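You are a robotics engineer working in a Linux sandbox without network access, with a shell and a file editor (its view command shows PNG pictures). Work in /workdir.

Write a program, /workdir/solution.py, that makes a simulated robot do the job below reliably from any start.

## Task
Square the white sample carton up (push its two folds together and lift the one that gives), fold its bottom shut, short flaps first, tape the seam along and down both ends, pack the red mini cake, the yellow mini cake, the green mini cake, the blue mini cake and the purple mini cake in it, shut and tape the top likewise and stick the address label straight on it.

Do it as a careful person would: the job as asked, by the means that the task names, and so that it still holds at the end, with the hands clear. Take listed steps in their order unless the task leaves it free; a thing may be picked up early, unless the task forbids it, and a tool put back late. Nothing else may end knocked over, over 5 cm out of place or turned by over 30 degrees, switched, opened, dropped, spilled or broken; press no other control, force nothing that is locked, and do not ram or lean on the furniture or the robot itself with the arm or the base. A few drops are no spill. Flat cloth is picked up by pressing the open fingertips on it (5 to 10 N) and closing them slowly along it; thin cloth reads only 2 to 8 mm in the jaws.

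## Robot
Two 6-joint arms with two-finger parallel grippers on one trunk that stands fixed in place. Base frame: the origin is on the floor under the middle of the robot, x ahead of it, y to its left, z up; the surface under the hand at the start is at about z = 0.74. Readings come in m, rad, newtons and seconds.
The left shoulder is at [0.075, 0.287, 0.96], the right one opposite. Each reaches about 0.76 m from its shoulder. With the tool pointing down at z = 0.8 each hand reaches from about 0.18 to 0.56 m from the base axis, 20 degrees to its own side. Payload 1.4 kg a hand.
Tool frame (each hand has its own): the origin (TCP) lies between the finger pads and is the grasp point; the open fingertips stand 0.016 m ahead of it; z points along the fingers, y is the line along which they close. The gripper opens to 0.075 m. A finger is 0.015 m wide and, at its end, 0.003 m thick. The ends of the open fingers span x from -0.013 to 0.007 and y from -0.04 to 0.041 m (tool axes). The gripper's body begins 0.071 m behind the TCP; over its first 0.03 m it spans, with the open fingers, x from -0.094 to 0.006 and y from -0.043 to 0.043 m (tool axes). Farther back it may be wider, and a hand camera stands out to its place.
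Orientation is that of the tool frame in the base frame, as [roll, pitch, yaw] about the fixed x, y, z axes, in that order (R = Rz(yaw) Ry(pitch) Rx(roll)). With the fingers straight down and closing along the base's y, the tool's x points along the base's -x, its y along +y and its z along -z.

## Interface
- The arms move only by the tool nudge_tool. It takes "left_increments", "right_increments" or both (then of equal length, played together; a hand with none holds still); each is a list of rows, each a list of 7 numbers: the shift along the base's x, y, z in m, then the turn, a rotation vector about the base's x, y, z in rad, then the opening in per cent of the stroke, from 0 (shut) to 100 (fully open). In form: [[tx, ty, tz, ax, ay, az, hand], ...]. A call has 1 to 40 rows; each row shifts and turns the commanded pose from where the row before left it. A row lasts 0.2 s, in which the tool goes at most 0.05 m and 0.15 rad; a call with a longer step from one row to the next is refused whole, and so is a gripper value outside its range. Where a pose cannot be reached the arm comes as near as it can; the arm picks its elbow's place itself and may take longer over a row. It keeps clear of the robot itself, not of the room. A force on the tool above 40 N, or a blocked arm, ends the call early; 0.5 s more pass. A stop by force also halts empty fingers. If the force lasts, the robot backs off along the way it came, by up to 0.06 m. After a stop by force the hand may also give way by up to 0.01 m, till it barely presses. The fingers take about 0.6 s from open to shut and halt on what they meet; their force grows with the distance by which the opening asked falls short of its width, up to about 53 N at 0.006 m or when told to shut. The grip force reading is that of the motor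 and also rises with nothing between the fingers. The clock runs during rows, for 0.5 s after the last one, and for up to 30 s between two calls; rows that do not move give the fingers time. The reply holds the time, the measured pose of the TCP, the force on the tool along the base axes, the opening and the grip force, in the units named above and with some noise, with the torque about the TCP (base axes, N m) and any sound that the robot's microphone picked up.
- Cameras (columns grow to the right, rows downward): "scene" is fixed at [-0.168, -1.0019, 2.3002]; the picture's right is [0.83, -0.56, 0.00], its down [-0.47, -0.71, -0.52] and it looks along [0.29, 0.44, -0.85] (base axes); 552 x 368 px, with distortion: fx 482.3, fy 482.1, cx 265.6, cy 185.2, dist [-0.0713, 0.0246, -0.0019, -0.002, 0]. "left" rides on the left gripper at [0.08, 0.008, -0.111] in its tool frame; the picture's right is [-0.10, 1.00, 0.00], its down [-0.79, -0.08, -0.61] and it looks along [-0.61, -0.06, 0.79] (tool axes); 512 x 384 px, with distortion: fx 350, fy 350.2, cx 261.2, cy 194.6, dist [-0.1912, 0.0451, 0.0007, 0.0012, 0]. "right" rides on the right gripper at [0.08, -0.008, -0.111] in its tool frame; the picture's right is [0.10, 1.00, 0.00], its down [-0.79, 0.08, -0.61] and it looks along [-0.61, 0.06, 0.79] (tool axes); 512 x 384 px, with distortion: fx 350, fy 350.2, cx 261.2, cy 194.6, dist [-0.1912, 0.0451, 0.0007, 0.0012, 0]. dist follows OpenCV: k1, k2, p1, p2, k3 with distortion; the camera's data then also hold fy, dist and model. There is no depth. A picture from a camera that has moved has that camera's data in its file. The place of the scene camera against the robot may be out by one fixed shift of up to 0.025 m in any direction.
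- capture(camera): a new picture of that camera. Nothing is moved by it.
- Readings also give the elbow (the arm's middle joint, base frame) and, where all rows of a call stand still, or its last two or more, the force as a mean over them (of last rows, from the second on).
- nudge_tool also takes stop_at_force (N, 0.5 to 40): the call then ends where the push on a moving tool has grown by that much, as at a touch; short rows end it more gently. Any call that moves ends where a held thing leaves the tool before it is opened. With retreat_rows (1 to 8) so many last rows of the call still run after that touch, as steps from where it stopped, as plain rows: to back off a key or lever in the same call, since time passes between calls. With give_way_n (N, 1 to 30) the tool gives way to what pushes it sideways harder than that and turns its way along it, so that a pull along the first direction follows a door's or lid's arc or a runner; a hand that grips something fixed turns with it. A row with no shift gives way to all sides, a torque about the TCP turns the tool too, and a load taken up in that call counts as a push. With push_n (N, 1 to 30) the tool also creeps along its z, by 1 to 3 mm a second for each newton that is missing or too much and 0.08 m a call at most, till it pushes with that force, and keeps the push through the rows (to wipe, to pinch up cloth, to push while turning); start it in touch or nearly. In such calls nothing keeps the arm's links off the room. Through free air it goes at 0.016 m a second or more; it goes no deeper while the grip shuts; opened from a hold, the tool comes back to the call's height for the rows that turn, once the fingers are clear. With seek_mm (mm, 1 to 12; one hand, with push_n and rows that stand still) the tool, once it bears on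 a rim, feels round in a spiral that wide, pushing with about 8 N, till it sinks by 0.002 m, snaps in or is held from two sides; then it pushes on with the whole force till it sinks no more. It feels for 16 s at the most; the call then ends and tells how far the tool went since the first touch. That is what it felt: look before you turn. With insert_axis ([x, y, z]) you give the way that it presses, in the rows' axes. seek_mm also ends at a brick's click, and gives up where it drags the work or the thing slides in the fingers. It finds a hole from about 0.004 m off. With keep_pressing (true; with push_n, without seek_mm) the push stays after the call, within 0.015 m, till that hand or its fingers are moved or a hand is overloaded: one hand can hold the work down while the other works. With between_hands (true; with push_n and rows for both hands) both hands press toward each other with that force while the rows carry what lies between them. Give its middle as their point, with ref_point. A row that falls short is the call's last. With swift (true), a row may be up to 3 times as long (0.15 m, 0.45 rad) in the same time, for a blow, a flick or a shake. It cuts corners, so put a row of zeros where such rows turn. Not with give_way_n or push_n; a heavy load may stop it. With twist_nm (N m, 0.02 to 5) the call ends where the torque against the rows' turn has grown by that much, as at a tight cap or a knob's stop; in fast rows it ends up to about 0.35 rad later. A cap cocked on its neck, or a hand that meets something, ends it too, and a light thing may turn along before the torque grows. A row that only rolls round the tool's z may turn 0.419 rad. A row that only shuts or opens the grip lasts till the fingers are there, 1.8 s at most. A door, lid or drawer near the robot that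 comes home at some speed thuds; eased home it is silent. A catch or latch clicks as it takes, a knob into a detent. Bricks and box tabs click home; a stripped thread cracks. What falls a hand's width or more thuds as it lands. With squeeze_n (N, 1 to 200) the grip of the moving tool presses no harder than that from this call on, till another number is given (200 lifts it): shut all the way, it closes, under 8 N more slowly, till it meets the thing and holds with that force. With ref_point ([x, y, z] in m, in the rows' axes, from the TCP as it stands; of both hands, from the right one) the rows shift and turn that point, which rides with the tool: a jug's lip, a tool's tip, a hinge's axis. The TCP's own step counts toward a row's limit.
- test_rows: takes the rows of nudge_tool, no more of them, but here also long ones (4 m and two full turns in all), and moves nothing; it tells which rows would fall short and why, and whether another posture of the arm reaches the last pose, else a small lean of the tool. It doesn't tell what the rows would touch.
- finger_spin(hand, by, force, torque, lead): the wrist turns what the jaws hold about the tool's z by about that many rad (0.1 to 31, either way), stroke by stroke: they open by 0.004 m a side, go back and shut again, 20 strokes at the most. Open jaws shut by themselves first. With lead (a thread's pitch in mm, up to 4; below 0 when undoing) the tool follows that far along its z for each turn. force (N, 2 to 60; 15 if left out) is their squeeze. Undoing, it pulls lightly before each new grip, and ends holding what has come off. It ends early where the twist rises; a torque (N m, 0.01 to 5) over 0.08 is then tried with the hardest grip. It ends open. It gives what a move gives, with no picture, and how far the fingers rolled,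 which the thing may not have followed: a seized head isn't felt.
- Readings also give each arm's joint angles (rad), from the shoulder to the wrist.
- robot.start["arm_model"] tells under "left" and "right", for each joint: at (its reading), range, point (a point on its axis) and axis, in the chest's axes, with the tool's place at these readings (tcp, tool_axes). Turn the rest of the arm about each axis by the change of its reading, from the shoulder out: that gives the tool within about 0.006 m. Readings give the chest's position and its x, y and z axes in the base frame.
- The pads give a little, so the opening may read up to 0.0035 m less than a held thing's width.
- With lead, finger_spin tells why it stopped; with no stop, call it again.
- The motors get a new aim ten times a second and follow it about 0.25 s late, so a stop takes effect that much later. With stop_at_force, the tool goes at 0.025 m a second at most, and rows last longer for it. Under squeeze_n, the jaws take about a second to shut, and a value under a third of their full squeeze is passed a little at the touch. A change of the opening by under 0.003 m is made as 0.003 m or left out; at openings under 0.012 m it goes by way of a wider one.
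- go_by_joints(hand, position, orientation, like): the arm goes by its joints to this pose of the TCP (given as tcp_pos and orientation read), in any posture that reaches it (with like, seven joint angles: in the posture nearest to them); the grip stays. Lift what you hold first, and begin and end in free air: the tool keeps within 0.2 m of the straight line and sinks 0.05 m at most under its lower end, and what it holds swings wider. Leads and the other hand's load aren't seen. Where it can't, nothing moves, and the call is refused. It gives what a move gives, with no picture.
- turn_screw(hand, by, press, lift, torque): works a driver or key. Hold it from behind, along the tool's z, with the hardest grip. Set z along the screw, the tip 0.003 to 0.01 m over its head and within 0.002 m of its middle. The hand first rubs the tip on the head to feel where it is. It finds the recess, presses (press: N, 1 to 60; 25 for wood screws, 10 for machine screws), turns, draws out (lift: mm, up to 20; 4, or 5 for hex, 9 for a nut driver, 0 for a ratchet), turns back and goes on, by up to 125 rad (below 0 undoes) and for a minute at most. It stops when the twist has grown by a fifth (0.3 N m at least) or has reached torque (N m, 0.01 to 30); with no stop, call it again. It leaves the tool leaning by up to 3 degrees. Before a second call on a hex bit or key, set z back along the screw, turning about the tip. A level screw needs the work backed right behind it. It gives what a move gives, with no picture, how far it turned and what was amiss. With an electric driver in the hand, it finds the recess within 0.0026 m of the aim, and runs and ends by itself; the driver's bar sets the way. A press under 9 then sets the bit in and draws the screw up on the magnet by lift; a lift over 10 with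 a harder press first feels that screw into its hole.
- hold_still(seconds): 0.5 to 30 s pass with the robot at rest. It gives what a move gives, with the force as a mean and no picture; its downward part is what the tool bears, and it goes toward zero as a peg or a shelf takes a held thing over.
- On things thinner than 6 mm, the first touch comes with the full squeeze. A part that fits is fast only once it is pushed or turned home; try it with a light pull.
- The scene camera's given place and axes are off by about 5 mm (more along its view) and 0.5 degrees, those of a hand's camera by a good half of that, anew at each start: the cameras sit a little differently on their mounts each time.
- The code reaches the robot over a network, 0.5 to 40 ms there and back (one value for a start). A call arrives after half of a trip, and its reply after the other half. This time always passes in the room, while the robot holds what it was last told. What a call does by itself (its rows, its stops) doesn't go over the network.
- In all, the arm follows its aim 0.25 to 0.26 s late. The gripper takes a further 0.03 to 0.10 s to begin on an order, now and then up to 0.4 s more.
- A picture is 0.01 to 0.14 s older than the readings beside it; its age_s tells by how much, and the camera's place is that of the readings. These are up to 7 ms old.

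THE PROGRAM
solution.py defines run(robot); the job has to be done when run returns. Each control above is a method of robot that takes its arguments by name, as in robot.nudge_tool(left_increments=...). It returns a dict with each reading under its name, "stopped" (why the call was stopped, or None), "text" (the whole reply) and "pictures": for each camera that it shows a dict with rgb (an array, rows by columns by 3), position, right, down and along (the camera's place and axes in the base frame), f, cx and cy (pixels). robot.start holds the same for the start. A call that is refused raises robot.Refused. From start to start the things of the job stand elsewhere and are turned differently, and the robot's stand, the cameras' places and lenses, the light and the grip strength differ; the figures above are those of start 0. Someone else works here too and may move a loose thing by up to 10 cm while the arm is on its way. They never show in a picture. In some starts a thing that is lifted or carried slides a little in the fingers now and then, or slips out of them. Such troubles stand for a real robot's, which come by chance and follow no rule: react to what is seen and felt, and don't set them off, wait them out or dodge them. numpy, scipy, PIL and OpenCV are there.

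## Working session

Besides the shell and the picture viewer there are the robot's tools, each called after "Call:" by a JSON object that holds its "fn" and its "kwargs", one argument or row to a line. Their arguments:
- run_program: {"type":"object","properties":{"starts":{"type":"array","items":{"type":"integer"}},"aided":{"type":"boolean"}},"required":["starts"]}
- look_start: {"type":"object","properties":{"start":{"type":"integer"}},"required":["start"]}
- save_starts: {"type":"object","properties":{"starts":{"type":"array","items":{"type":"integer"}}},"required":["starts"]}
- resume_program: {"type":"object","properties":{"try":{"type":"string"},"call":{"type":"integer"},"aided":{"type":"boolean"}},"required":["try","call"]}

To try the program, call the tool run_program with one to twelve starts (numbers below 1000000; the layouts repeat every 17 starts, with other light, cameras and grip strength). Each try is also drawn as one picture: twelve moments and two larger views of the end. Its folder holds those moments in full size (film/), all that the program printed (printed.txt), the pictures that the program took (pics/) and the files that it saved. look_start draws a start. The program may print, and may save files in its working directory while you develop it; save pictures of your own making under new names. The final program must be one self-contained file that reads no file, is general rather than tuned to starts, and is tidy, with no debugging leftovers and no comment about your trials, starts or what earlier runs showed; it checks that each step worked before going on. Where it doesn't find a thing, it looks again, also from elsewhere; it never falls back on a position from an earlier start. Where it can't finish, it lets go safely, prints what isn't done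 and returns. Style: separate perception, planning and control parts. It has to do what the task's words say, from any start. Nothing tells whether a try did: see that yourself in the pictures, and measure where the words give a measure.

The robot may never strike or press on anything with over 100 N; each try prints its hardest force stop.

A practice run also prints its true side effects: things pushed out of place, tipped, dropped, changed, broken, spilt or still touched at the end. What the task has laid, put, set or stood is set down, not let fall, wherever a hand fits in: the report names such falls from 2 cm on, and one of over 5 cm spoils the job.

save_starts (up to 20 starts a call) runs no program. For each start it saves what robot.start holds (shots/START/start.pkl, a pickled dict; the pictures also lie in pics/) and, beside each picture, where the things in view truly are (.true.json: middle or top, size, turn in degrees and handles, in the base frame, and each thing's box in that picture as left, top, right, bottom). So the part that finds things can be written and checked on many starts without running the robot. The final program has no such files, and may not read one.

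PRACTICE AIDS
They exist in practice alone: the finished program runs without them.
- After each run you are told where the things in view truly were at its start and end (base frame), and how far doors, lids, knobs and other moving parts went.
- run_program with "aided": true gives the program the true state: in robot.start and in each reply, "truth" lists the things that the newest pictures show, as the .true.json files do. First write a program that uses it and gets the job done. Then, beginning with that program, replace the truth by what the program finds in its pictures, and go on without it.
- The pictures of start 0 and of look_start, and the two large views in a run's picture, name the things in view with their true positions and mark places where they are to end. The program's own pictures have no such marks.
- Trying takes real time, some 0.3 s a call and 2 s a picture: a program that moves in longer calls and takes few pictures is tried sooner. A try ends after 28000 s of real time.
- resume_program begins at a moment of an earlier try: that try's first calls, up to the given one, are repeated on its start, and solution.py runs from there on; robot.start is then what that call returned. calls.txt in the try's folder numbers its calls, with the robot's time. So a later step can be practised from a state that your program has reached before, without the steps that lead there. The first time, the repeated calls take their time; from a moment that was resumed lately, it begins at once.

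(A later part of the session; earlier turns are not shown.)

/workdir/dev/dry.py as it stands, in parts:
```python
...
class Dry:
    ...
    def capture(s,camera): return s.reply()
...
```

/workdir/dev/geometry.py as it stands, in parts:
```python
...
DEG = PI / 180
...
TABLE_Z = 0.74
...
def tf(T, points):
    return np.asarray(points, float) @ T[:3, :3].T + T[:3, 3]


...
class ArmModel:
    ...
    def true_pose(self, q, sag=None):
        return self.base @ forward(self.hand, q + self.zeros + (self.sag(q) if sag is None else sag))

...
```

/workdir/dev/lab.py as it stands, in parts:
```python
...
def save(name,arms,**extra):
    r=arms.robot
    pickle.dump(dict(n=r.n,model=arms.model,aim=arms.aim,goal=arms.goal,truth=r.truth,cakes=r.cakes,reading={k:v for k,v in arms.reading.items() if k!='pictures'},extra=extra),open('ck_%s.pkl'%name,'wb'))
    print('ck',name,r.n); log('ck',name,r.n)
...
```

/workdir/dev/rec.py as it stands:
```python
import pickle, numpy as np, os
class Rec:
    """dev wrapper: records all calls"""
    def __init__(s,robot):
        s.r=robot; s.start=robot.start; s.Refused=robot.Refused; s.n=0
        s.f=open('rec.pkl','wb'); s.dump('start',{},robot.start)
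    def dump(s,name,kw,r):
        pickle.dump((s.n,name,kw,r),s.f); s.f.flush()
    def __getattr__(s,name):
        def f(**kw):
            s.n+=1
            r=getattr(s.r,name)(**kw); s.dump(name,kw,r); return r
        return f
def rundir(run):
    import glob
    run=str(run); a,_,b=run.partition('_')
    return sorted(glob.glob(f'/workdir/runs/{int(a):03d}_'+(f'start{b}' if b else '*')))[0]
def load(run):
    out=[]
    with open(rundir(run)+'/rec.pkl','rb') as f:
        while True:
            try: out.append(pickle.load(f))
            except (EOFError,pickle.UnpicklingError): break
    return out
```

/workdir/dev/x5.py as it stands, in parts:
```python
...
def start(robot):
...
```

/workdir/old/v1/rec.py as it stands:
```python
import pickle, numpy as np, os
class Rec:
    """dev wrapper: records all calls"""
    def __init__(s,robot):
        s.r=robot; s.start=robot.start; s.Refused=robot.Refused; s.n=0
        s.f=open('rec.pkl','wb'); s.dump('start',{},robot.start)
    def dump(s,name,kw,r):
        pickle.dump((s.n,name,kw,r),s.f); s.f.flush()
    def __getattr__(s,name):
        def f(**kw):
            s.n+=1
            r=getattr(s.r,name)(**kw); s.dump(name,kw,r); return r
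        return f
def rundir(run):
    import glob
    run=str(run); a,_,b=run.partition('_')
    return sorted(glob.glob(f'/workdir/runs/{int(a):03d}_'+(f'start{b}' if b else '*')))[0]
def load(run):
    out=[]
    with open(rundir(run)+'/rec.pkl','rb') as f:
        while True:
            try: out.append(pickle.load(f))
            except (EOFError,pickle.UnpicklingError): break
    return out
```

```bash
cd /workdir/runs/075_start142; ls film; ls pics | head -20; ls pics | wc -l; cat pics/$(ls pics | grep json | sed -n 30p); awk '{t=$4; c=(t=="nudge_tool")?"n":(t=="capture")?"C":(t=="hold_still")?"h":(t=="go_by_joints")?"J":"?"; printf "%s:%s%.1f ", $1, c, $2-p; p=$2; if (NR%20==0) printf "  [t=%s]\n", $2}' calls.txt | sed 's/[0-9]*:\([nChJ]\)/\1/2g' | sed 's/C0.[01]/C/g; s/h1.[01]/h/g'
```

```text
00_0s.png
01_34s.png
02_103s.png
03_149s.png
04_222s.png
05_318s.png
06_497s.png
07_700s.png
08_916s.png
09_1072s.png
10_1264s.png
11_1441s.png
000_left.json
000_left.png
000_right.json
000_right.png
000_scene.json
000_scene.png
004_left.json
004_left.png
008_left.json
008_left.png
011_left.json
011_left.png
015_left.json
015_left.png
018_left.json
018_left.png
021_left.json
021_left.png
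025_left.json
025_left.png
228
{"position": [0.2602, -0.4083, 1.2051], "right": [-0.7302, -0.297, -0.6154], "down": [-0.5804, 0.7448, 0.3292], "along": [0.3605, 0.5976, -0.7163], "f": 350.0, "cx": 261.2, "cy": 194.6, "fy": 350.2, "dist": [-0.1912, 0.0451, 0.0007, 0.0012, 0], "model": "radial", "age_s": 0.022}1:n2.0 J1.3 h C J1.5 h C J1.2 h C J1.2 h C J1.2 h C J1.0 h C J1.1   [t=16.7]
21:h C J1.3 h C J1.1 J1.6 h C J1.1 h C J1.2 h C J1.6 h C J1.1 h   [t=33.1]
41:C J1.2 h C J1.1 h C J1.3 h C J1.2 n35.5 h C n1.3 n0.8 n0.7 n3.5 n1.4 n1.8   [t=87.3]
61:n1.1 n0.7 n1.2 n1.1 n1.1 n0.8 n3.5 h C n2.0 h C n1.5 n0.7 n1.8 n1.7 n1.4 n1.1 n0.8 n1.1   [t=111.1]
81:n0.9 n1.2 n0.9 n7.1 J0.7 n1.8 n1.2 n1.8 n4.9 h C C n2.7 h C C n4.1 n1.2 n0.7 n1.1   [t=143.6]
101:n1.6 n1.9 n2.0 n1.9 n0.7 n1.2 n1.5 n0.9 n1.2 n2.1 n4.0 n1.9 n2.9 h6.6 n3.5 n3.6 h C C n7.0   [t=189.2]
121:n1.5 n0.7 n2.0 n7.1 n2.0 n1.3 n3.2 h C C n14.4 n1.1 n0.7 n0.8 n1.7 n3.8 h4.5 n1.9 n1.0 n5.7   [t=243.7]
141:h C C n8.6 n2.8 n1.1 n0.7 n0.8 n1.7 n2.1 n1.0 n1.6 n1.4 n1.8 n0.9 n0.8 h3.5 n1.7 n3.1 h   [t=279.5]
161:C C n7.0 n1.3 n0.8 n0.7 n1.4 n0.9 n0.9 n1.0 n0.9 n0.9 n0.8 h2.5 n3.1 n3.7 h C C n6.8   [t=313.4]
181:n3.6 n1.1 n1.8 n2.3 n1.0 n1.5 n1.4 n1.4 n0.9 n0.7 n3.8 n1.1 n0.7 n1.0 n1.7 n3.0 n1.7 n3.1 n1.1 n1.6   [t=347.9]
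201:n1.4 n1.3 n1.4 n0.7 h6.5 n2.2 n4.5 h C C n7.7 n2.8 n1.2 n0.7 n0.7 n1.8 n3.1 n1.2 n1.5 n1.3   [t=388.9]
221:n1.7 n1.3 n0.7 h6.5 n2.2 n4.8 h C C n7.3 n2.2 n1.2 n0.7 n1.9 n1.4 n1.5 n3.2 h C C   [t=427.5]
241:n6.1 n1.0 n0.8 n0.7 n0.8 n3.2 n0.8 h C C n5.6 h C n6.9 h C n1.5 n0.8 n0.7 n0.7   [t=460.3]
261:n1.8 n1.7 n7.6 n0.7 n1.2 n0.9 n1.2 n0.9 n1.3 n1.2 n1.3 n1.3 n1.2 n1.7 n2.0 n2.1 n2.8 n2.2 n1.9 n2.0   [t=497.3]
281:n1.9 n1.6 n1.3 n1.3 n1.4 n0.7 n1.0 n1.4 n0.9 n0.7 n1.6 n1.1 n1.6 n1.7 n3.8 n8.9 n2.3 n1.2 n0.7 n1.1   [t=533.5]
301:n1.2 n1.1 n0.9 n4.0 h C C n7.4 h C n9.4 n1.6 n1.7 n1.5 n6.6 h C C n7.0 n1.1   [t=580.2]
321:n0.9 n0.9 n1.8 n1.7 n1.5 n1.6 n4.4 n3.1 h C C n7.7 n1.6 n0.7 n0.7 n0.8 n1.7 n6.9 n1.4 n1.3   [t=620.0]
341:n3.4 h C C n9.9 n1.1 n0.9 n0.7 n1.9 n3.3 h4.5 n2.0 n0.9 n5.1 h C C n7.3 n3.8 h   [t=668.1]
361:C n1.4 n0.7 n0.7 n0.8 n3.5 n1.3 n5.3 h C n3.5 n1.6 n0.7 n0.7 n1.4 n0.7 n0.7 n1.2 n1.9 n0.9   [t=696.2]
381:n3.8 h C C n7.1 n3.9 h C n1.4 n0.7 n3.7 n1.4 n5.7 h C n4.4 n1.5 n0.8 n0.7 n0.8   [t=735.3]
401:n1.4 n0.7 n0.7 n1.2 n1.9 n1.6 n6.0 h C C n7.2 n3.6 h C n1.6 n0.7 n0.8 n0.7 n3.5 n1.4   [t=770.5]
421:n4.6 h C n6.5 n1.4 n0.7 n0.7 n1.4 n0.9 n0.7 n1.2 n1.9 n0.9 n3.4 h C C n6.8 n2.6 h   [t=807.4]
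441:C n1.4 n0.8 n0.7 n0.7 n3.6 n1.3 n7.3 n1.2 n0.7 n2.1 n7.0 J0.8 n1.1 n1.2 n1.1 n1.1 n0.8 n0.7 n1.1   [t=842.1]
461:n1.2 n2.2 n0.7 n0.8 n3.5 h C C n7.6 n2.6 h C n1.4 n0.7 n0.8 n3.7 n1.4 n7.0 n1.1 n0.8   [t=879.7]
481:n1.1 n1.1 n1.2 n0.7 n6.5 n4.9 h C n1.4 n0.8 n0.7 n0.7 n3.6 n1.3 n5.3 h C n4.7 n1.3 n0.7   [t=917.7]
501:n1.4 n0.9 n0.8 n1.3 n1.9 n1.8 n3.5 h C C n7.4 n3.3 h C n1.4 n0.7 n0.8 n0.7 n3.5 n1.4   [t=950.6]
521:n3.9 h C n2.1 n1.3 n0.7 n1.4 n0.9 n0.7 n1.2 n1.9 n0.9 n3.4 h C C n6.7 n2.8 n1.2 n0.7   [t=982.5]
541:n2.0 n2.1 n0.9 n1.6 n1.3 n1.8 n1.0 n0.7 h3.5 n1.8 n3.3 h C C n6.6 n1.4 n0.8 n0.7 n1.1 n1.0   [t=1015.2]
561:n0.9 n1.1 n1.0 n1.2 n0.7 h2.6 n2.9 n3.9 h C C n6.3 n3.2 n1.1 n0.7 n2.0 n2.3 n0.9 n1.6 n1.3   [t=1050.0]
581:n1.9 n1.1 n0.7 n4.1 n1.1 n0.8 n1.7 n3.1 n1.8 n3.2 n1.1 n1.5 n1.9 n1.3 n1.3 n0.8 h6.5 n2.1 n3.8 h   [t=1090.8]
601:C C n5.5 n3.2 n1.1 n0.7 n2.0 n3.1 n1.1 n1.7 n1.5 n1.3 n1.5 n0.7 h6.5 n2.2 n3.8 h C C   [t=1127.8]
621:n6.2 n2.2 n1.1 n0.7 n0.7 n1.8 n1.5 n0.8 n1.5 n3.1 h C C n4.0 n0.9 n0.8 n0.7 n3.2 n0.9 h   [t=1160.0]
641:C C n4.7 h C n6.8 h C n1.5 n0.8 n1.7 n1.7 n7.7 n0.7 n1.1 n0.8 n1.1 n1.0 n8.8 n0.7   [t=1201.3]
661:n1.1 n0.8 n1.2 n1.1 n1.2 n0.9 n1.7 n1.2 n1.1 n1.3 n4.5 n0.7 n0.7 n3.5 h C C n5.3 n0.9 n2.7   [t=1232.3]
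681:n0.9 h C C n4.7 h C n6.9 h C n1.6 n0.7 n0.7 n1.8 n1.7 n7.6 n0.8 n1.2 n0.7 n1.1   [t=1265.8]
701:n1.0 n1.1 n1.2 n1.3 n1.3 n1.2 n1.7 n1.9 n2.2 n3.4 n2.1 n2.0 n1.9 n1.9 n1.6 n1.4 n1.4 n1.1 n0.9 n1.2   [t=1297.6]
721:n0.9 n1.0 n0.7 n1.5 n1.3 n1.6 n1.9 n4.0 n8.7 n2.2 n1.1 n0.7 n1.2 n1.1 n1.2 n1.0 n3.9 h C C   [t=1332.7]
741:n6.4 h C n1.9 h C C n4.4 n2.0 h C n3.8 n1.7 n0.8 n0.7 n1.9 n3.2 n2.1 n3.2 n3.0   [t=1371.0]
761:h C C n1.4 n0.9 n2.8 n1.8 n2.1 n1.4 n3.1 n1.1 n1.6 n5.1 n3.6 n3.0 n1.0 n2.9 n1.0 n2.9 n3.1   [t=1410.9]
781:h C C n3.1 h C n2.2 h C n1.6 n0.7 n0.8 n0.7 n1.7 n1.8 n1.3 n1.2 n0.7 n1.1 n1.2   [t=1432.2]
801:n1.1 n0.9 n2.3 h C n3.3 
```

```bash
cd /workdir; cat > solution.py <<'EOF'
def run(robot):
    print(robot.start["text"])
    for cam in ("right","left","scene"):
        r=robot.capture(camera=cam)
    for t in r.get("truth",[]):
        if "gun" in str(t) or "cake" in str(t): print(t)
EOF
cd dev; grep -n "GUN_GRIPS\|TAPING_GRIP\|def gun_grip" *.py | grep -v "^job\|^worker" | head -20; sed -n '/^class Gun/,/^class Feeder/p' things.py
```

```text
glean.py:7:    d=pickle.load(open(sorted(glob.glob(rundir(run)+'/ck_*.pkl'))[-1],'rb')); m=d['arms']['model']['right']; m.load=(Gun.MASS,tf(inv(TAPING_GRIP),Gun.CENTRE)); tr={}; out=[]; last=0
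glean.py:13:        G=m.true_pose(np.delete(r['right_joint angles'],2))@inv(TAPING_GRIP)
gtrace.py:5:d=pickle.load(open(sorted(glob.glob(rundir(run)+'/ck_*.pkl'))[-1],'rb')); M=d['arms']['model']; m=M['right']; m.load=(Gun.MASS,tf(inv(TAPING_GRIP),Gun.CENTRE)); tr={}
gtrace.py:10:    G=inv(c.T)@m.true_pose(np.delete(r['right_joint angles'],2))@inv(TAPING_GRIP); f=lambda v:' '.join('%d'%round(x) for x in v)
plans.py:284:def gun_grip(slant, along_handle, flip, lean=0):
plans.py:289:TAPING_GRIP = gun_grip(12, -0.188, 1)
plans.py:290:CARRYING_GRIPS = np.array([TAPING_GRIP] + [gun_grip(slant, along_handle, -1, lean) for lean in (0, 7, 14, 21)
x4.py:7:    raises,merit=plan_taping(arms,carton,TAPING_GRIP); job.take_gun(TAPING_GRIP,.06); grip=job.gun_grip; roller=inv(grip)[:3,3]
x5.py:9:    raises,merit=plan_taping(arms,carton,TAPING_GRIP); job.take_gun(TAPING_GRIP,.06); grip=job.gun_grip; roller=inv(grip)[:3,3]
class Gun(Thing):
    """The tape gun's frame lies in its roller, x from the handle to the roller, y toward the roll and z along the roller."""
    MASS, CENTRE, MIDDLE = 0.42, vec(-0.125, 0.045, 0), vec(-0.1415, 0.0505, 0)
    ROLLER, HALF_WIDTH, SIZE, THICKNESS = 0.012, 0.029, 0.16, 0.012
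    BALLS = np.vstack([balls((0, 0, -0.015), (0, 0, 0.015), 0.015, 2), balls((-0.03, 0.012, 0), (-0.055, 0.015, 0), 0.027, 2),
                       [np.r_[vec(-0.1045, 0.059, 0) + 0.031 * heading(a), 0.029] for a in np.arange(8) * PI / 4],
                       balls((-0.15, 0.005, -0.011), (-0.15, 0.09, -0.011), 0.018, 3), balls((-0.17, 0.032, 0), (-0.283, 0.032, 0), 0.017, 5)])

    @classmethod
    def lying_at(cls, place, yaw):
        return cls(on_table(place, yaw, cls.HALF_WIDTH) @ pose(-cls.MIDDLE))

    def points(self):
        return tf(self.T, [(x, y, z) for z in (-0.025, 0.025) for x, y in (
            (0.012, 0), (-0.02, 0.04), (-0.06, -0.005), (-0.06, 0.09), (-0.1045, 0.113), (-0.15, 0.095), (-0.15, 0), (-0.22, 0.032), (-0.295, 0.032))])

    def blocks(self):
        return [Block(self.T, (-0.158, -0.05), (0.0, 0.113), (-0.029, 0.029)), Block(self.T, (-0.06, 0.012), (-0.012, 0.04), (-0.029, 0.029)),
                Block(self.T, (-0.295, -0.15), (0.021, 0.043), (-0.029, 0.017))]

    def solids(self):
        axle = self.T @ pose((-0.1045, 0.059, 0))
        return [Block(self.T, (-0.293, -0.166), (0.023, 0.043), (-0.016, 0.016), "red"),
                Drum(axle, 0.036, (0.02, 0.0235), "red"), Drum(axle, 0.054, (-0.025, 0.023), "brown")]


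class Cake(Thing):
    """A mini cake; its frame lies in the middle of its base."""
    RADIUS, HEIGHT, MIDDLE, SIZE, TURN = 0.0275, 0.04, vec(0, 0, 0.02), 0.06, 0
    MASS, CENTRE, THICKNESS = 0.015, MIDDLE, 0.03
    BALLS = np.array([np.r_[0.009 * heading(a)[:2], 0.02, 0.02] for a in np.arange(4) * PI / 2])

    def __init__(self, T, colour):
        super().__init__(T)
        self.colour = colour

    def blocks(self):
        return [Drum(self.T, self.RADIUS, (0, self.HEIGHT))]

    def solids(self):
        return [Drum(self.T, 0.0255, (0.026, 0.037), self.colour), Drum(self.T, 0.008, (0.03, 0.0372), self.colour),
                Drum(self.T, 0.0272, (0.009, 0.027), "white")]


class Feeder(Thing):
```

Call:
{"fn": "resume_program", "kwargs": {
  "try": "075_start142",
  "call": 81,
  "aided": true
}}

```text
start 142: the program ran to its end; ended at 112 s after 3 calls; force stops 1, the hardest at 94 N; side effects: none; picture: runs/076_start142/film.png
truly, at the start (base frame, m): white sample carton middle [0.376, -0.136, 0.742], turned -96.0 degrees; mini cake middle [0.357, 0.289, 0.76], turned 117.0 degrees; white sample carton inside top [0.332, -0.131, 0.828], turned -96.0 degrees; mini cake middle [0.503, 0.012, 0.76], turned -90.0 degrees; mini cake middle [0.316, 0.186, 0.76], turned 63.0 degrees; mini cake middle [0.276, 0.281, 0.76], turned 81.0 degrees; mini cake middle [0.423, 0.139, 0.76], turned 176.0 degrees; address label middle [0.537, 0.115, 0.815], turned -96.0 degrees; white sample carton right bottom flap middle [0.267, -0.331, 0.745], turned to -0.0 degrees (shut 90.0, open 0.0); white sample carton back bottom flap middle [0.266, -0.295, 0.752], turned to 0.0 degrees (shut 90.0, open 0.0); white sample carton back wall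 middle [0.36, -0.305, 0.752], turned to 178.0 degrees (shut 90.0, open 0.0); red tape gun middle [0.363, -0.562, 0.769], turned 4.0 degrees; white sample carton back top flap middle [0.453, -0.314, 0.752], turned to 0.0 degrees (shut 90.0, open 0.0); label feeder middle [0.563, 0.112, 0.777], turned -96.0 degrees; white sample carton front bottom flap middle [0.283, -0.126, 0.742], turned to 0.0 degrees (shut 90.0, open 0.0); white sample carton left bottom flap middle [0.29, -0.092, 0.749], turned to 0.0 degrees (shut 90.0, open 0.0)
truly, at the end (base frame, m): white sample carton middle [0.376, -0.136, 0.742], turned -96.0 degrees; mini cake middle [0.357, 0.289, 0.76], turned 117.0 degrees; white sample carton inside top [0.332, -0.131, 0.828], turned -96.0 degrees; mini cake middle [0.369, 0.077, 0.76], turned -90.0 degrees; mini cake middle [0.316, 0.186, 0.76], turned 63.0 degrees; mini cake middle [0.276, 0.281, 0.76], turned 81.0 degrees; mini cake middle [0.423, 0.139, 0.76], turned 176.0 degrees; address label middle [0.537, 0.115, 0.815], turned -96.0 degrees; red tape gun middle [0.446, -0.61, 0.769], turned 12.0 degrees; white sample carton left wall middle [0.38, -0.101, 0.749], turned to 2.0 degrees (shut 90.0, open 0.0); white sample carton left bottom flap middle [0.29, -0.092, 0.749], turned to 0.0 degrees (shut 90.0, open 0.0); label feeder middle [0.563, 0.112, 0.777], turned -96.0 degrees; white sample carton left top flap middle [0.469, -0.11, 0.749], turned to 0.0 degrees (shut 90.0, open 0.0); white sample carton front bottom flap middle [0.283, -0.126, 0.742], turned to 0.0 degrees (shut 90.0, open 0.0); white sample carton front top flap middle [0.47, -0.145, 0.742], turned to 0.0 degrees (shut 90.0, open 0.0); white sample carton right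 top flap middle [0.446, -0.348, 0.745], turned to -0.0 degrees (shut 90.0, open 0.0)
truly, parts that move: white sample carton right bottom flap turns from 90 (shut) to 0 (open) degrees: -0 at the start, -0 to -0 on the way, -0 at the end; white sample carton back bottom flap turns from 90 (shut) to 0 (open) degrees: 0 at the start, 0 to 0 on the way, 0 at the end; white sample carton back wall turns from 90 (shut) to 0 (open) degrees: 178 at the start, 178 to 178 on the way, 178 at the end; white sample carton back top flap turns from 90 (shut) to 0 (open) degrees: 0 at the start, 0 to 0 on the way, 0 at the end; white sample carton front bottom flap turns from 90 (shut) to 0 (open) degrees: 0 at the start, 0 to 0 on the way, 0 at the end; white sample carton left bottom flap turns from 90 (shut) to 0 (open) degrees: 0 at the start, 0 to 0 on the way, 0 at the end; white sample carton left wall turns from 90 (shut) to 0 (open) degrees: 2 at the start, 2 to 2 on the way, 2 at the end; white sample carton left top flap turns from 90 (shut) to 0 (open) degrees: 0 at the start, 0 to 0 on the way, 0 at the end
time: 112.0
left_tcp_pos: [0.3666, 0.076, 0.8288]
left_orientation: [-3.124, -0.049, 0.548]
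left_contact_force: [0.0, -0.9, 0.0]
left_mean force: [-0.6, 0.33, -2.28]
left_torque: [-0.02, 0.03, 0.02]
left_grip_width: 0.0749
left_grip_force: 0.1
left_joint angles: [0.766, 0.501, 0.0, 1.827, 0.819, 1.621, -1.826]
left_elbow: [0.166, 0.198, 1.1921]
right_tcp_pos: [0.3914, -0.6305, 0.7603]
right_orientation: [-3.128, 0.719, -2.897]
right_contact_force: [0.4, 0.2, 0.7]
right_mean force: [-9.57, 1.74, 23.64]
right_torque: [0.02, -0.04, 0.0]
right_grip_width: 0.0492
right_grip_force: 0.0
right_joint angles: [-0.934, 0.806, 0.0, 1.684, 0.312, 0.923, -1.058]
right_elbow: [0.185, -0.469, 1.143]
right joints allow a turn about the tool's z of: [3.142, -0.873]
chest position: [-0.0001, 0.0001, 0.96]
chest axes: [[1.0, 0.0, 0.0], [0.0, 1.0, 0.0], [0.0, 0.0, 1.0]]
stops so far: 1, the hardest at 94 N
stopped in row 3 (right hand): the force on the tool passed its limit at 94 N (the readings are from after the stop); the commanded pose is now the measured one
{'name': 'mini cake', 'centre': [0.357, 0.289, 0.76], 'size': [0.055, 0.055, 0.04], 'yaw': 117.0, 'tilt': 0, 'foot_top_z': [0.74, 0.78]}
{'name': 'mini cake', 'centre': [0.369, 0.077, 0.76], 'size': [0.055, 0.055, 0.04], 'yaw': -90.0, 'tilt': 0, 'foot_top_z': [0.74, 0.78]}
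{'name': 'mini cake', 'centre': [0.316, 0.186, 0.76], 'size': [0.055, 0.055, 0.04], 'yaw': 63.0, 'tilt': 0, 'foot_top_z': [0.74, 0.78]}
{'name': 'mini cake', 'centre': [0.276, 0.281, 0.76], 'size': [0.055, 0.055, 0.04], 'yaw': 81.0, 'tilt': 0, 'foot_top_z': [0.74, 0.78]}
{'name': 'mini cake', 'centre': [0.423, 0.139, 0.76], 'size': [0.055, 0.055, 0.04], 'yaw': 176.0, 'tilt': 0, 'foot_top_z': [0.74, 0.78]}
{'name': 'red tape gun', 'centre': [0.446, -0.61, 0.769], 'size': [0.307, 0.125, 0.058], 'yaw': 12.0, 'tilt': 0, 'foot_top_z': [0.74, 0.798], 'handles': [[0.358, -0.647, 0.769]]}
```

```bash
cd /workdir/dev; cat glean.py; cat lab.py; sed -n 280,345p plans.py
```

```text
"""glean.py RUN_S... : true lateral offset (mm) / lean (deg) / height error of the roller in each tape pass"""
from drive import *
from rec import load, rundir
from scipy.optimize import least_squares
H=vec(-.2352,.032,0)
for run in sys.argv[1:]:
    d=pickle.load(open(sorted(glob.glob(rundir(run)+'/ck_*.pkl'))[-1],'rb')); m=d['arms']['model']['right']; m.load=(Gun.MASS,tf(inv(TAPING_GRIP),Gun.CENTRE)); tr={}; out=[]; last=0
    for n,name,kw,r in load(run):
        now={t['name'].replace('white sample ','').replace('carton ',''):t for t in r.get('truth',[])}; tr.update(now)
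        g=now.get('red tape gun')
        if name!='nudge_tool' or 'right_increments' not in kw or 'left_increments' not in kw or not g or abs(g['tilt']-90)>15: continue
        c=relabel(truth_carton({**{k:t for k,t in tr.items() if k=='left wall' and not any(f in now for f in('left wall','right wall'))},**now})[0],Carton(pose(R=rz(-1))))
        G=m.true_pose(np.delete(r['right_joint angles'],2))@inv(TAPING_GRIP)
        def res(x):
            T=G@pose(Gun.MIDDLE+x[:3],expm(x[3:]))@pose(-Gun.MIDDLE)
            return np.r_[(tf(T,Gun.MIDDLE)-g['centre'])/.0004,(tf(T,H)-g['handles'][0])/.0004,(np.arccos(T[2,2])/DEG-g['tilt'])/.3,
                wrap(azimuth(T[:3,0])/DEG-g['yaw'],180)*min(1,norm(T[:2,0])*1.5)/.4,x[3:]/DEG/3]
        x=least_squares(res,np.zeros(6),x_scale=.01).x; T=inv(c.T)@G@pose(Gun.MIDDLE+x[:3],expm(x[3:]))@pose(-Gun.MIDDLE); E=inv(c.T)@G
        if n>last+12: out.append([n]); 
        last=n; out[-1].append('%d/%.0f/%d%s'%(round(T[1,3]*1000),np.arcsin(T[2,2])/DEG if abs(T[2,0])>.7 else np.arcsin(T[0,2])/DEG,round((T-E)[2,3]*1000),'*'*('rip' in str(r.get('heard')))))
    for o in out: print(run,o[0],*[o[1+k] for k in (3,4,9,10,11,12,13,14,20,21,23) if 1+k<len(o)],sep='\t')
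"""dev harness: recording, truth, checkpoints"""
import pickle, json, os, sys, traceback
from survey import *
from rec import Rec, rundir, load
np.set_printoptions(precision=3,suppress=True,linewidth=200)
LOG=[None]
def log(*a):
    if LOG[0] is None: LOG[0]=open('log.txt','w')
    print(*a,file=LOG[0],flush=True)
class Lab(Rec):
    def __init__(s,robot):
        s.truth={}; s.cakes=[]; s.all_cakes={}; super().__init__(robot)
    def dump(s,name,kw,r):
        super().dump(name,kw,r)
        for l in r.get('text','').split('\n'):
            if l and not l.startswith(('left_','right_','time','chest','taken','stops so far')) and 'joints allow' not in l: log('TEXT',s.n,l)
        ck=[t for t in r.get('truth',[]) if t['name']=='mini cake']
        if ck: s.cakes=ck
        s.all_cakes.update({tuple(np.round(t['centre'],2)):t for t in ck})
        for t in r.get('truth',[]): t['n']=s.n
        if r.get('heard'): log('HEARD',s.n,r['heard'])
        s.now={t['name'].replace('white sample ','').replace('carton ',''):t for t in r.get('truth',[])}
        s.truth.update(s.now)
    def angles(s):
        return ' '.join('%s=%.1f'%(''.join(w[0] if w!='back' else 'k' for w in k.split()),t['now']) for k,t in sorted(s.now.items()) if 'now' in t and (t['now']!=0 or 'wall' in k))
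    def state(s):
        c=s.now.get('carton',{})
        return '[%d] %s %s yaw %s tilt %s'%(s.n,s.angles(),c.get('centre'),c.get('yaw'),c.get('tilt'))
def save(name,arms,**extra):
    r=arms.robot
    pickle.dump(dict(n=r.n,model=arms.model,aim=arms.aim,goal=arms.goal,truth=r.truth,cakes=r.cakes,reading={k:v for k,v in arms.reading.items() if k!='pictures'},extra=extra),open('ck_%s.pkl'%name,'wb'))
    print('ck',name,r.n); log('ck',name,r.n)
def restore(robot,run,name):
    r=Lab(robot)
    if name=='survey':
        a=Arms(r); v,sc,m=pickle.load(open(rundir(run)+'/survey.pkl','rb')); a.aim={h:forward(h,PARK[h]) for h in SIDE}; a.adopt(m); r.n=51
        for _,_,_,x in load(run)[:53]:
            r.truth.update({t['name'].replace('white sample ','').replace('carton ',''):t for t in x.get('truth',[])})
        return r,a,{}
    d=pickle.load(open(rundir(run)+'/ck_%s.pkl'%name,'rb'))
    class Stub: start=d['reading']
    a=Arms(Stub); a.robot=r; a.model,a.aim,a.goal=d['model'],d['aim'],d['goal']; r.n=d['n']; r.truth={**d['truth'],**r.truth}; r.cakes=d['cakes']
    return r,a,d['extra']
def tip(T): return tf(T,TIP)
def camera_pose(arms,hand,eye,target,up):
    """tool pose that puts the camera at eye looking at target"""
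    s=SIDE[hand]; C=pose((.08,.008*s,-.111),frame(vec(-.61,-.06*s,.79),x=vec(-.1*s,1,0)))
    return pose(eye,frame(np.asarray(target)-eye,y=up))@inv(C)
def aim_camera(arms,hand,eye,target):
    c=[camera_pose(arms,hand,np.asarray(eye,float),np.asarray(target,float),expm(unit(np.asarray(target)-eye)*a)@vec(.3,.2,1)) for a in np.arange(0,6.28,.2)]
    T=max(c,key=arms.model[hand].margin); return T,arms.model[hand].margin(T)
def shot(arms,hand,eye,target,views):
    T,m=aim_camera(arms,hand,eye,target)
    if m<.02: log('no view',eye,m); return
    arms.jump(hand,arms.model[hand].joints_for(T)); arms.rest(); views.append(arms.look(hand)); pickle.dump(views,open('views.pkl','wb'))
    poses, merits = presses(arms, hand, carton, [(along_seam, 0)], opening, alone)
    return best(poses, merits, "press on the carton", 0.25, -0.03 * poses[:, 2, 2])


def gun_grip(slant, along_handle, flip, lean=0):
    """The tool on the handle of the lying gun, slanted along it and leaning across it (degrees)."""
    return pose((along_handle, 0.033, -0.007), rx(-lean * DEG) @ frame(vec(np.sin(slant * DEG), 0, -np.cos(slant * DEG)), x=flip * EX))


TAPING_GRIP = gun_grip(12, -0.188, 1)
CARRYING_GRIPS = np.array([TAPING_GRIP] + [gun_grip(slant, along_handle, -1, lean) for lean in (0, 7, 14, 21)
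                                           for slant, along_handle in ((10, -0.215), (25, -0.2), (40, -0.195))])


def gun_merits(arms, gun, grips):
    poses = gun.T @ grips
    return np.minimum(*(arms.merits("right", T, 0.045, ("gun", "table"), gun.blocks()[:2]) for T in (poses, pose(0.06 * EZ) @ poses)))


def gun_upright(carton, x, z, raised):
    """The gun with its roller at (x, z) on the seam's plane, rolling toward -x, the handle raised so many degrees from that way."""
    ahead = -unit(carton.T[:3, 0] * vec(1, 1, 0))
    return pose(carton.at(x, 0, z), frame(cross(EZ, ahead), x=-np.cos(raised * DEG) * ahead - np.sin(raised * DEG) * EZ))


def cake_grips(tilts, yaws):
    """Poses of the tool in a cake's frame: the fingers close level, and the tool tilts about that line."""
    return np.array([pose((0, 0, 0.029), rz(yaw * DEG) @ ry(tilt * DEG) @ FINGERS_DOWN) for tilt in tilts for yaw in yaws])


CAKE_OPENING, CAKE_TILTS, CAKE_YAWS = 0.075, (-50, -40, -30, -20, -10, 0, 10, 20), range(0, 360, 15)
CAKE_SPOTS = ((-0.076, -0.08, 0.04), (-0.076, -0.08, -0.04), (-0.012, -0.028, 0.04), (-0.012, -0.028, -0.04), (0.028, 0.012, 0))


def cake_merits(arms, hand, name, T):
    """Merits by (tilt, yaw) of the grips on a cake that stands at T."""
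    poses = T @ cake_grips(CAKE_TILTS, CAKE_YAWS)
    table = np.minimum(*(arms.merits(hand, P, CAKE_OPENING, (name,), ends=0) * 1.5 for P in (pose(0.008 * EZ) @ poses, pose(0.06 * EZ) @ poses)))
    return table.reshape(len(CAKE_TILTS), -1)


def later_merit(arms, name, T):
    """The merit of the best grip of either hand on a cake at T, once the open carton stands at its site."""
    with arms.supposing({"carton": ready_to_pack(standing_site(arms, FOLDING_YAW))}):
        return max(cake_merits(arms, hand, name, T).max() for hand in SIDE)


def hemmed_in(arms, name):
    """Whether a cake had better be fetched before the carton stands in the way."""
    T = arms.things[name].T
    return later_merit(arms, name, T) < min(0.12, max(cake_merits(arms, hand, name, T).max() for hand in SIDE) - 0.02)


def plan_cake_move(arms, name, zone, tilts=None):
    """A free spot for a cake clear of the zone's points, where it can be taken again (given tilts: by the right hand with one of them).
    Returns the hand that carries it there, the tilt of its grip and its pose at the spot."""
    cake, others = arms.things[name], [other for other in arms.things if other not in (name, "table")]
    spots = [on_table((x, y)) for x in np.arange(0.22, 0.62, 0.025) for y in np.arange(-0.1, 0.34, 0.025)]
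    spots = [T for T in spots if arms.things["bench"].inside(T[:3, 3]) > 0.05 and cake.moved_to(T).blocks()[0].distance(zone).min() > 0.03
             and clearance(arms, T[:3, 3] + np.outer((0.02, 0.075), EZ), others) > Cake.RADIUS + 0.022]
    spots.sort(key=lambda T: norm(T[:2, 3] - (0.33, -0.1)) + 0.3 * norm(T[:3, 3] - cake.T[:3, 3]))
    taking, found = {hand: cake_merits(arms, hand, name, cake.T).max(1) for hand in SIDE}, (-9,)
    for T in spots:
        for hand in [hand for hand in SIDE if taking[hand].max() > found[0]]:
            setting = cake_merits(arms, hand, name, T)
            merits = np.minimum(np.minimum(taking[hand], setting.max(1)), 0.15) - 0.0002 * np.abs(CAKE_TILTS)
```

```bash
cd /workdir; ls runs/076_start142/pics; python3 -c "
from PIL import Image
import glob
fs=sorted(glob.glob('runs/076_start142/pics/*right.png'))[-1:]+sorted(glob.glob('runs/076_start142/pics/*scene.png'))[-1:]
im=Image.new('RGB',(1064,384))
im.paste(Image.open(fs[0]),(0,0)); im.paste(Image.open(fs[1]),(512,0)); im.save('tmp/m.png')"
```

```text
096_right.json
096_right.png
097_left.json
097_left.png
098_scene.json
098_scene.png
```

View /workdir/tmp/m.png

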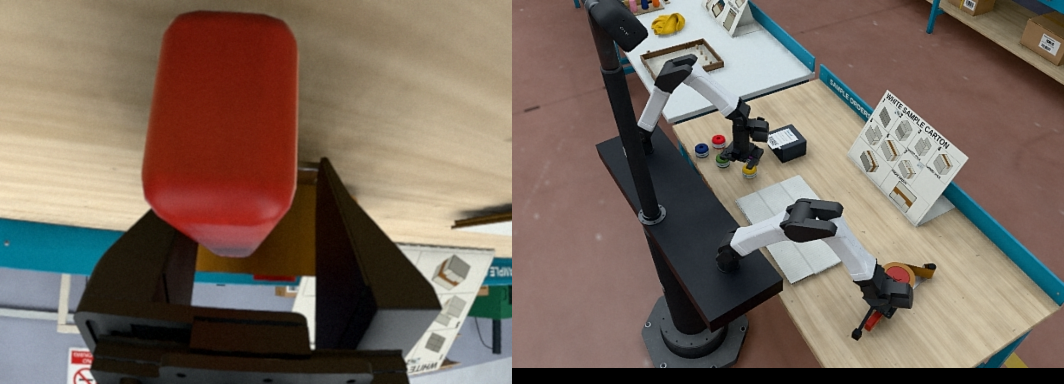

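```bash
cd /workdir/dev; cat > ptrace.py <<'EOF'
"""ptrace.py RUN_S... : lowest fingertip height (mm) around each release and each grip of the gun"""
from drive import *
from rec import load, rundir
for run in sys.argv[1:]:
    d=pickle.load(open(sorted(glob.glob(rundir(run)+'/ck_*.pkl'))[-1],'rb')); m=d['arms']['model']['right']; m.load=(0,np.zeros(3))
    R=[x for x in load(run) if 'right_grip_width' in x[3]]
    def h(r):
        T=m.true_pose(np.delete(r['right_joint angles'],2)); w=r['right_grip_width']/2+.003
        return 1000*(tf(T,[(x,y,.016) for x in(-.013,.007) for y in(-w,w)])[:,2].min()-TABLE_Z)
    for k in range(4,len(R)-2):
        a,b=R[k-1][3],R[k][3]
        if .017<a['right_grip_width']<.031 and a['right_grip_force']>20 and b['right_grip_width']>.04:
            print(run,R[k][0],'release',*['%.0f'%h(x[3]) for x in R[k-3:k+1]],'F',b.get('right_mean force'),'tilt %.0f'%(np.arccos(-m.true_pose(np.delete(b['right_joint angles'],2))[2,2])/DEG))
        if .017<b['right_grip_width']<.031 and b['right_grip_force']>20 and a['right_grip_width']>.04:
            print(run,R[k][0],'   grip',*['%.0f'%h(x[3]) for x in R[k-3:k+1]])
EOF
./py ptrace.py 72_136 72_146 73_143 73_148 74_141 74_151; cd ../runs; grep -h "force on the tool passed" 0[5-7]*/log.txt | cut -c1-120 | head -20; grep -l "force on the tool passed" 0[5-7]*/log.txt
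```

```text
72_136 277    grip 77 10 3 4
72_136 317 release 27 22 3 -1 F [-0.28, 0.03, 4.29] tilt 11
72_136 703    grip 75 8 3 2
72_136 743 release 24 19 1 -1 F [0.52, -0.56, 2.64] tilt 11
72_146 92    grip 69 8 -2 6
72_146 98 release 30 17 6 -3 F [0.02, -0.43, 5.0] tilt 16
72_146 262    grip 79 11 4 3
72_146 302 release 29 19 7 -5 F [1.38, -3.2, 2.3] tilt 11
73_143 121    grip 7 3 2 2
73_143 127 release 31 18 4 -6 F [-2.6, 3.07, 2.27] tilt 39
73_143 244    grip 11 1 3 3
73_143 284 release 29 21 12 -1 F [-1.22, 0.96, 2.47] tilt 12
73_143 643    grip 2 0 1 2
73_143 683 release 28 18 9 -6 F [-0.21, -0.22, 1.55] tilt 12
73_143 721    grip 13 2 3 4
73_143 761 release 29 21 2 -6 F [-0.2, -0.21, 1.64] tilt 11
73_143 823    grip 8 4 4 3
73_143 829 release 33 21 5 -6 F [0.41, -0.38, 2.19] tilt 38
73_148 150    grip 7 2 -2 -1
73_148 156 release 32 17 -1 -5 F [0.37, -2.32, 2.59] tilt 39
73_148 285    grip 76 11 4 3
73_148 319 release 28 20 3 -6 F [0.71, -1.42, 1.96] tilt 11
73_148 358    grip 11 4 4 2
73_148 398 release 29 21 1 -6 F [-2.18, 3.46, 2.34] tilt 11
73_148 766    grip 78 13 4 3
73_148 806 release 27 21 4 -5 F [-0.51, 0.21, 1.23] tilt 11
73_148 1104    grip 76 12 2 6
73_148 1110 release 32 22 12 -5 F [-2.76, 5.45, 3.23] tilt 40
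74_141 144    grip 5 2 4 4
74_141 150 release 28 23 4 -2 F [-2.83, 4.06, 3.24] tilt 39
74_141 277    grip 78 11 3 1
74_141 317 release 29 22 2 -1 F [-1.01, 0.56, 3.49] tilt 12
74_141 658    grip 2 2 2 3
74_141 698 release 28 20 3 -2 F [-2.85, 3.13, 2.92] tilt 11
74_141 756    grip 81 14 4 4
74_141 762 release 37 18 4 -2 F [1.15, -1.37, 3.95] tilt 39
74_151 74    grip 80 11 6 5
74_151 80 release 30 20 5 -2 F [-2.63, 3.12, 2.78] tilt 39
74_151 255    grip 12 5 4 2
74_151 295 release 27 21 1 -3 F [-0.85, 0.94, 2.63] tilt 11
74_151 594    grip 13 2 3 2
74_151 634 release 27 21 4 -3 F [0.76, -0.79, 2.91] tilt 11
74_151 691    grip 80 14 6 5
74_151 697 release 42 41 40 -3 F [-0.93, 0.13, 6.12] tilt 39
```

```bash
cd /workdir/dev; cat > /tmp/a.py <<'EOF'
from drive import *
from rec import load, rundir
for run,a,b in (('74_151',690,699),('74_151',73,82),('73_148',1103,1111),('73_143',120,128),('74_141',755,763)):
    d=pickle.load(open(sorted(glob.glob(rundir(run)+'/ck_*.pkl'))[-1],'rb')); m=d['arms']['model']['right']; m.load=(0,np.zeros(3))
    for n,name,kw,r in load(run):
        if a<=n<=b and 'right_grip_width' in r:
            T=m.true_pose(np.delete(r['right_joint angles'],2))
            g=[t for t in r.get('truth',[]) if 'gun' in t['name']]
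            print(run,n,len(kw.get('right_increments',[])),T[:3,3],'w%.4f f%.0f'%(r['right_grip_width'],r['right_grip_force']),r.get('right_contact_force'),g and (g[0]['centre'],g[0]['yaw'],g[0]['tilt'],g[0]['handles'][0][2]),r.get('heard') or '')
EOF
./py /tmp/a.py
```

```text
74_151 690 1 [ 0.478 -0.609  0.763] w0.0497 f0 [-0.1, 0.2, 2.2] ([0.518, -0.573, 0.769], 23.0, 0, 0.769) 
74_151 691 5 [ 0.478 -0.609  0.762] w0.0218 f53 [-1.1, 1.9, 2.3] ([0.518, -0.573, 0.769], 23.0, 0, 0.769) 
74_151 692 6 [ 0.478 -0.608  0.805] w0.0218 f53 [-0.1, 1.3, -6.3] ([0.518, -0.572, 0.81], 23.0, 1, 0.81) 
74_151 693 4 [ 0.461 -0.559  0.808] w0.0218 f53 [4.6, -4.9, -6.0] ([0.511, -0.544, 0.813], 0.0, 1, 0.814) 
74_151 694 3 [ 0.475 -0.566  0.799] w0.0227 f0 [-0.1, -0.2, 0.2] ([0.516, -0.552, 0.769], 0.0, 0, 0.769) 
74_151 695 1 [ 0.475 -0.565  0.798] w0.0215 f53 [-1.3, 0.0, 4.7] ([0.516, -0.552, 0.769], 0.0, 0, 0.769) 
74_151 696 3 [ 0.482 -0.569  0.797] w0.0215 f53 [-2.2, 0.5, 11.0] ([0.524, -0.555, 0.769], 1.0, 0, 0.769) 
74_151 697 3 [ 0.456 -0.554  0.754] w0.0493 f0 [-0.4, -0.4, 6.4] ([0.524, -0.553, 0.769], -1.0, 0, 0.769) 
74_151 698 4 [ 0.457 -0.556  0.816] w0.0494 f0 [3.6, -2.5, -3.0] ([0.523, -0.55, 0.769], -3.0, 0, 0.769) 
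74_151 699 1 [ 0.458 -0.556  0.817] w0.0750 f0 [2.2, -2.0, -1.4] ([0.523, -0.55, 0.769], -3.0, 0, 0.769) 
74_151 73 1 [ 0.46  -0.555  0.763] w0.0502 f0 [-0.2, 0.5, 1.9] ([0.51, -0.54, 0.769], 1.0, 0, 0.769) 
74_151 74 5 [ 0.459 -0.555  0.762] w0.0218 f53 [-1.5, 1.1, 1.3] ([0.51, -0.539, 0.769], 0.0, 0, 0.769) 
74_151 75 6 [ 0.458 -0.553  0.806] w0.0218 f53 [4.7, -2.6, -7.0] ([0.507, -0.537, 0.811], 0.0, 1, 0.812) 
74_151 76 4 [ 0.479 -0.618  0.818] w0.0218 f53 [-5.6, 7.3, -3.3] ([0.518, -0.582, 0.823], 23.0, 1, 0.824) 
74_151 77 3 [ 0.482 -0.621  0.787] w0.0218 f53 [3.4, -3.7, -4.0] ([0.52, -0.585, 0.792], 23.0, 1, 0.793) 
74_151 78 1 [ 0.478 -0.617  0.777] w0.0218 f53 [-2.5, 4.3, -3.2] ([0.517, -0.581, 0.783], 23.0, 0, 0.783) 
74_151 79 3 [ 0.477 -0.617  0.762] w0.0218 f53 [-2.0, 4.1, -0.2] ([0.517, -0.581, 0.769], 23.0, 0, 0.769) 
74_151 80 3 [ 0.474 -0.617  0.755] w0.0498 f0 [-3.2, 4.4, 3.0] ([0.517, -0.581, 0.769], 23.0, 0, 0.769) 
74_151 81 3 [ 0.476 -0.616  0.815] w0.0498 f0 [1.6, -1.2, -1.4] ([0.517, -0.581, 0.769], 23.0, 0, 0.769) 
74_151 82 1 [ 0.475 -0.616  0.815] w0.0747 f0 [-0.8, 1.4, -1.0] ([0.517, -0.581, 0.769], 23.0, 0, 0.769) 
73_148 1103 1 [ 0.379 -0.695  0.762] w0.0504 f0 [-2.2, 3.9, 2.2] ([0.415, -0.664, 0.769], 21.0, 0, 0.769) 
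73_148 1104 5 [ 0.381 -0.694  0.765] w0.0218 f51 [0.6, -1.2, 3.9] ([0.416, -0.66, 0.771], 22.0, 6, 0.773) 
73_148 1105 6 [ 0.379 -0.692  0.804] w0.0218 f50 [-2.5, 6.1, -5.5] ([0.413, -0.657, 0.81], 22.0, 5, 0.812) 
73_148 1106 3 [ 0.394 -0.768  0.82 ] w0.0218 f50 [-6.7, 12.1, -3.7] ([0.436, -0.747, 0.822], 6.0, 8, 0.829) 
73_148 1107 3 [ 0.395 -0.77   0.791] w0.0218 f50 [1.8, -4.1, -2.2] ([0.437, -0.75, 0.793], 5.0, 8, 0.8) 
73_148 1108 1 [ 0.395 -0.769  0.78 ] w0.0218 f50 [-3.9, 7.9, -1.8] ([0.437, -0.748, 0.782], 5.0, 8, 0.789) 
73_148 1109 3 [ 0.398 -0.771  0.771] w0.0218 f50 [2.7, -6.3, 1.6] ([0.439, -0.752, 0.774], 5.0, 8, 0.78) 
73_148 1110 3 [ 0.389 -0.767  0.754] w0.0498 f0 [-1.4, 0.2, 3.2] ([0.44, -0.758, 0.769], 6.0, 0, 0.769) 
73_148 1111 3 [ 0.391 -0.768  0.814] w0.0498 f0 [-1.6, 3.5, -1.4] ([0.438, -0.754, 0.769], 3.0, 0, 0.769) 
73_143 120 1 [ 0.545 -0.608  0.759] w0.0505 f0 [-3.8, 3.5, 1.1] ([0.593, -0.584, 0.769], 13.0, 0, 0.769) 
73_143 121 5 [ 0.545 -0.609  0.759] w0.0218 f52 [-0.9, 1.6, 1.2] ([0.593, -0.582, 0.769], 12.0, 0, 0.769) 
73_143 122 6 [ 0.545 -0.607  0.799] w0.0218 f52 [-2.6, 2.3, -5.9] ([0.592, -0.581, 0.807], 12.0, 1, 0.809) 
73_143 123 3 [ 0.479 -0.622  0.803] w0.0218 f52 [9.5, -9.9, -6.4] ([0.518, -0.582, 0.81], 26.0, 1, 0.812) 
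73_143 124 3 [ 0.483 -0.624  0.788] w0.0218 f52 [-1.1, 0.2, -1.4] ([0.521, -0.586, 0.797], 26.0, 2, 0.798) 
73_143 125 1 [ 0.48  -0.619  0.775] w0.0218 f52 [-2.4, 4.2, -2.4] ([0.518, -0.58, 0.784], 27.0, 0, 0.785) 
73_143 126 3 [ 0.48 -0.62  0.76] w0.0218 f52 [-2.3, 2.9, -0.6] ([0.519, -0.579, 0.769], 27.0, 0, 0.77) 
73_143 127 3 [ 0.475 -0.618  0.752] w0.0498 f0 [-2.1, 2.7, 3.4] ([0.519, -0.58, 0.769], 27.0, 0, 0.769) 
73_143 128 3 [ 0.48  -0.619  0.814] w0.0498 f0 [-2.2, 4.7, -2.1] ([0.519, -0.58, 0.769], 27.0, 0, 0.769) 
74_141 755 1 [ 0.473 -0.652  0.761] w0.0505 f0 [-2.2, 3.4, 0.8] ([0.513, -0.619, 0.769], 21.0, 0, 0.769) 
74_141 756 5 [ 0.473 -0.653  0.76 ] w0.0217 f55 [-1.2, 3.3, 2.2] ([0.513, -0.618, 0.769], 21.0, 0, 0.769) 
74_141 757 6 [ 0.474 -0.649  0.803] w0.0217 f55 [-0.5, -0.5, -5.7] ([0.512, -0.616, 0.81], 21.0, 1, 0.809) 
74_141 758 7 [ 0.549 -0.641  0.806] w0.0217 f54 [0.1, -1.1, -4.2] ([0.599, -0.642, 0.813], -17.0, 1, 0.814) 
74_141 759 3 [ 0.552 -0.645  0.793] w0.0217 f55 [0.4, -1.3, -1.1] ([0.602, -0.645, 0.801], -17.0, 1, 0.799) 
74_141 760 1 [ 0.547 -0.641  0.774] w0.0217 f55 [-7.9, 6.2, -2.3] ([0.597, -0.642, 0.782], -17.0, 0, 0.782) 
74_141 761 3 [ 0.548 -0.64   0.761] w0.0217 f55 [-4.8, 2.6, 0.8] ([0.598, -0.641, 0.769], -17.0, 0, 0.769) 
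74_141 762 3 [ 0.544 -0.637  0.755] w0.0498 f0 [0.9, -0.3, 4.5] ([0.598, -0.641, 0.769], -17.0, 0, 0.769) 
74_141 763 4 [ 0.549 -0.638  0.817] w0.0498 f0 [8.6, -8.3, -2.2] ([0.598, -0.641, 0.769], -17.0, 0, 0.769) 
```

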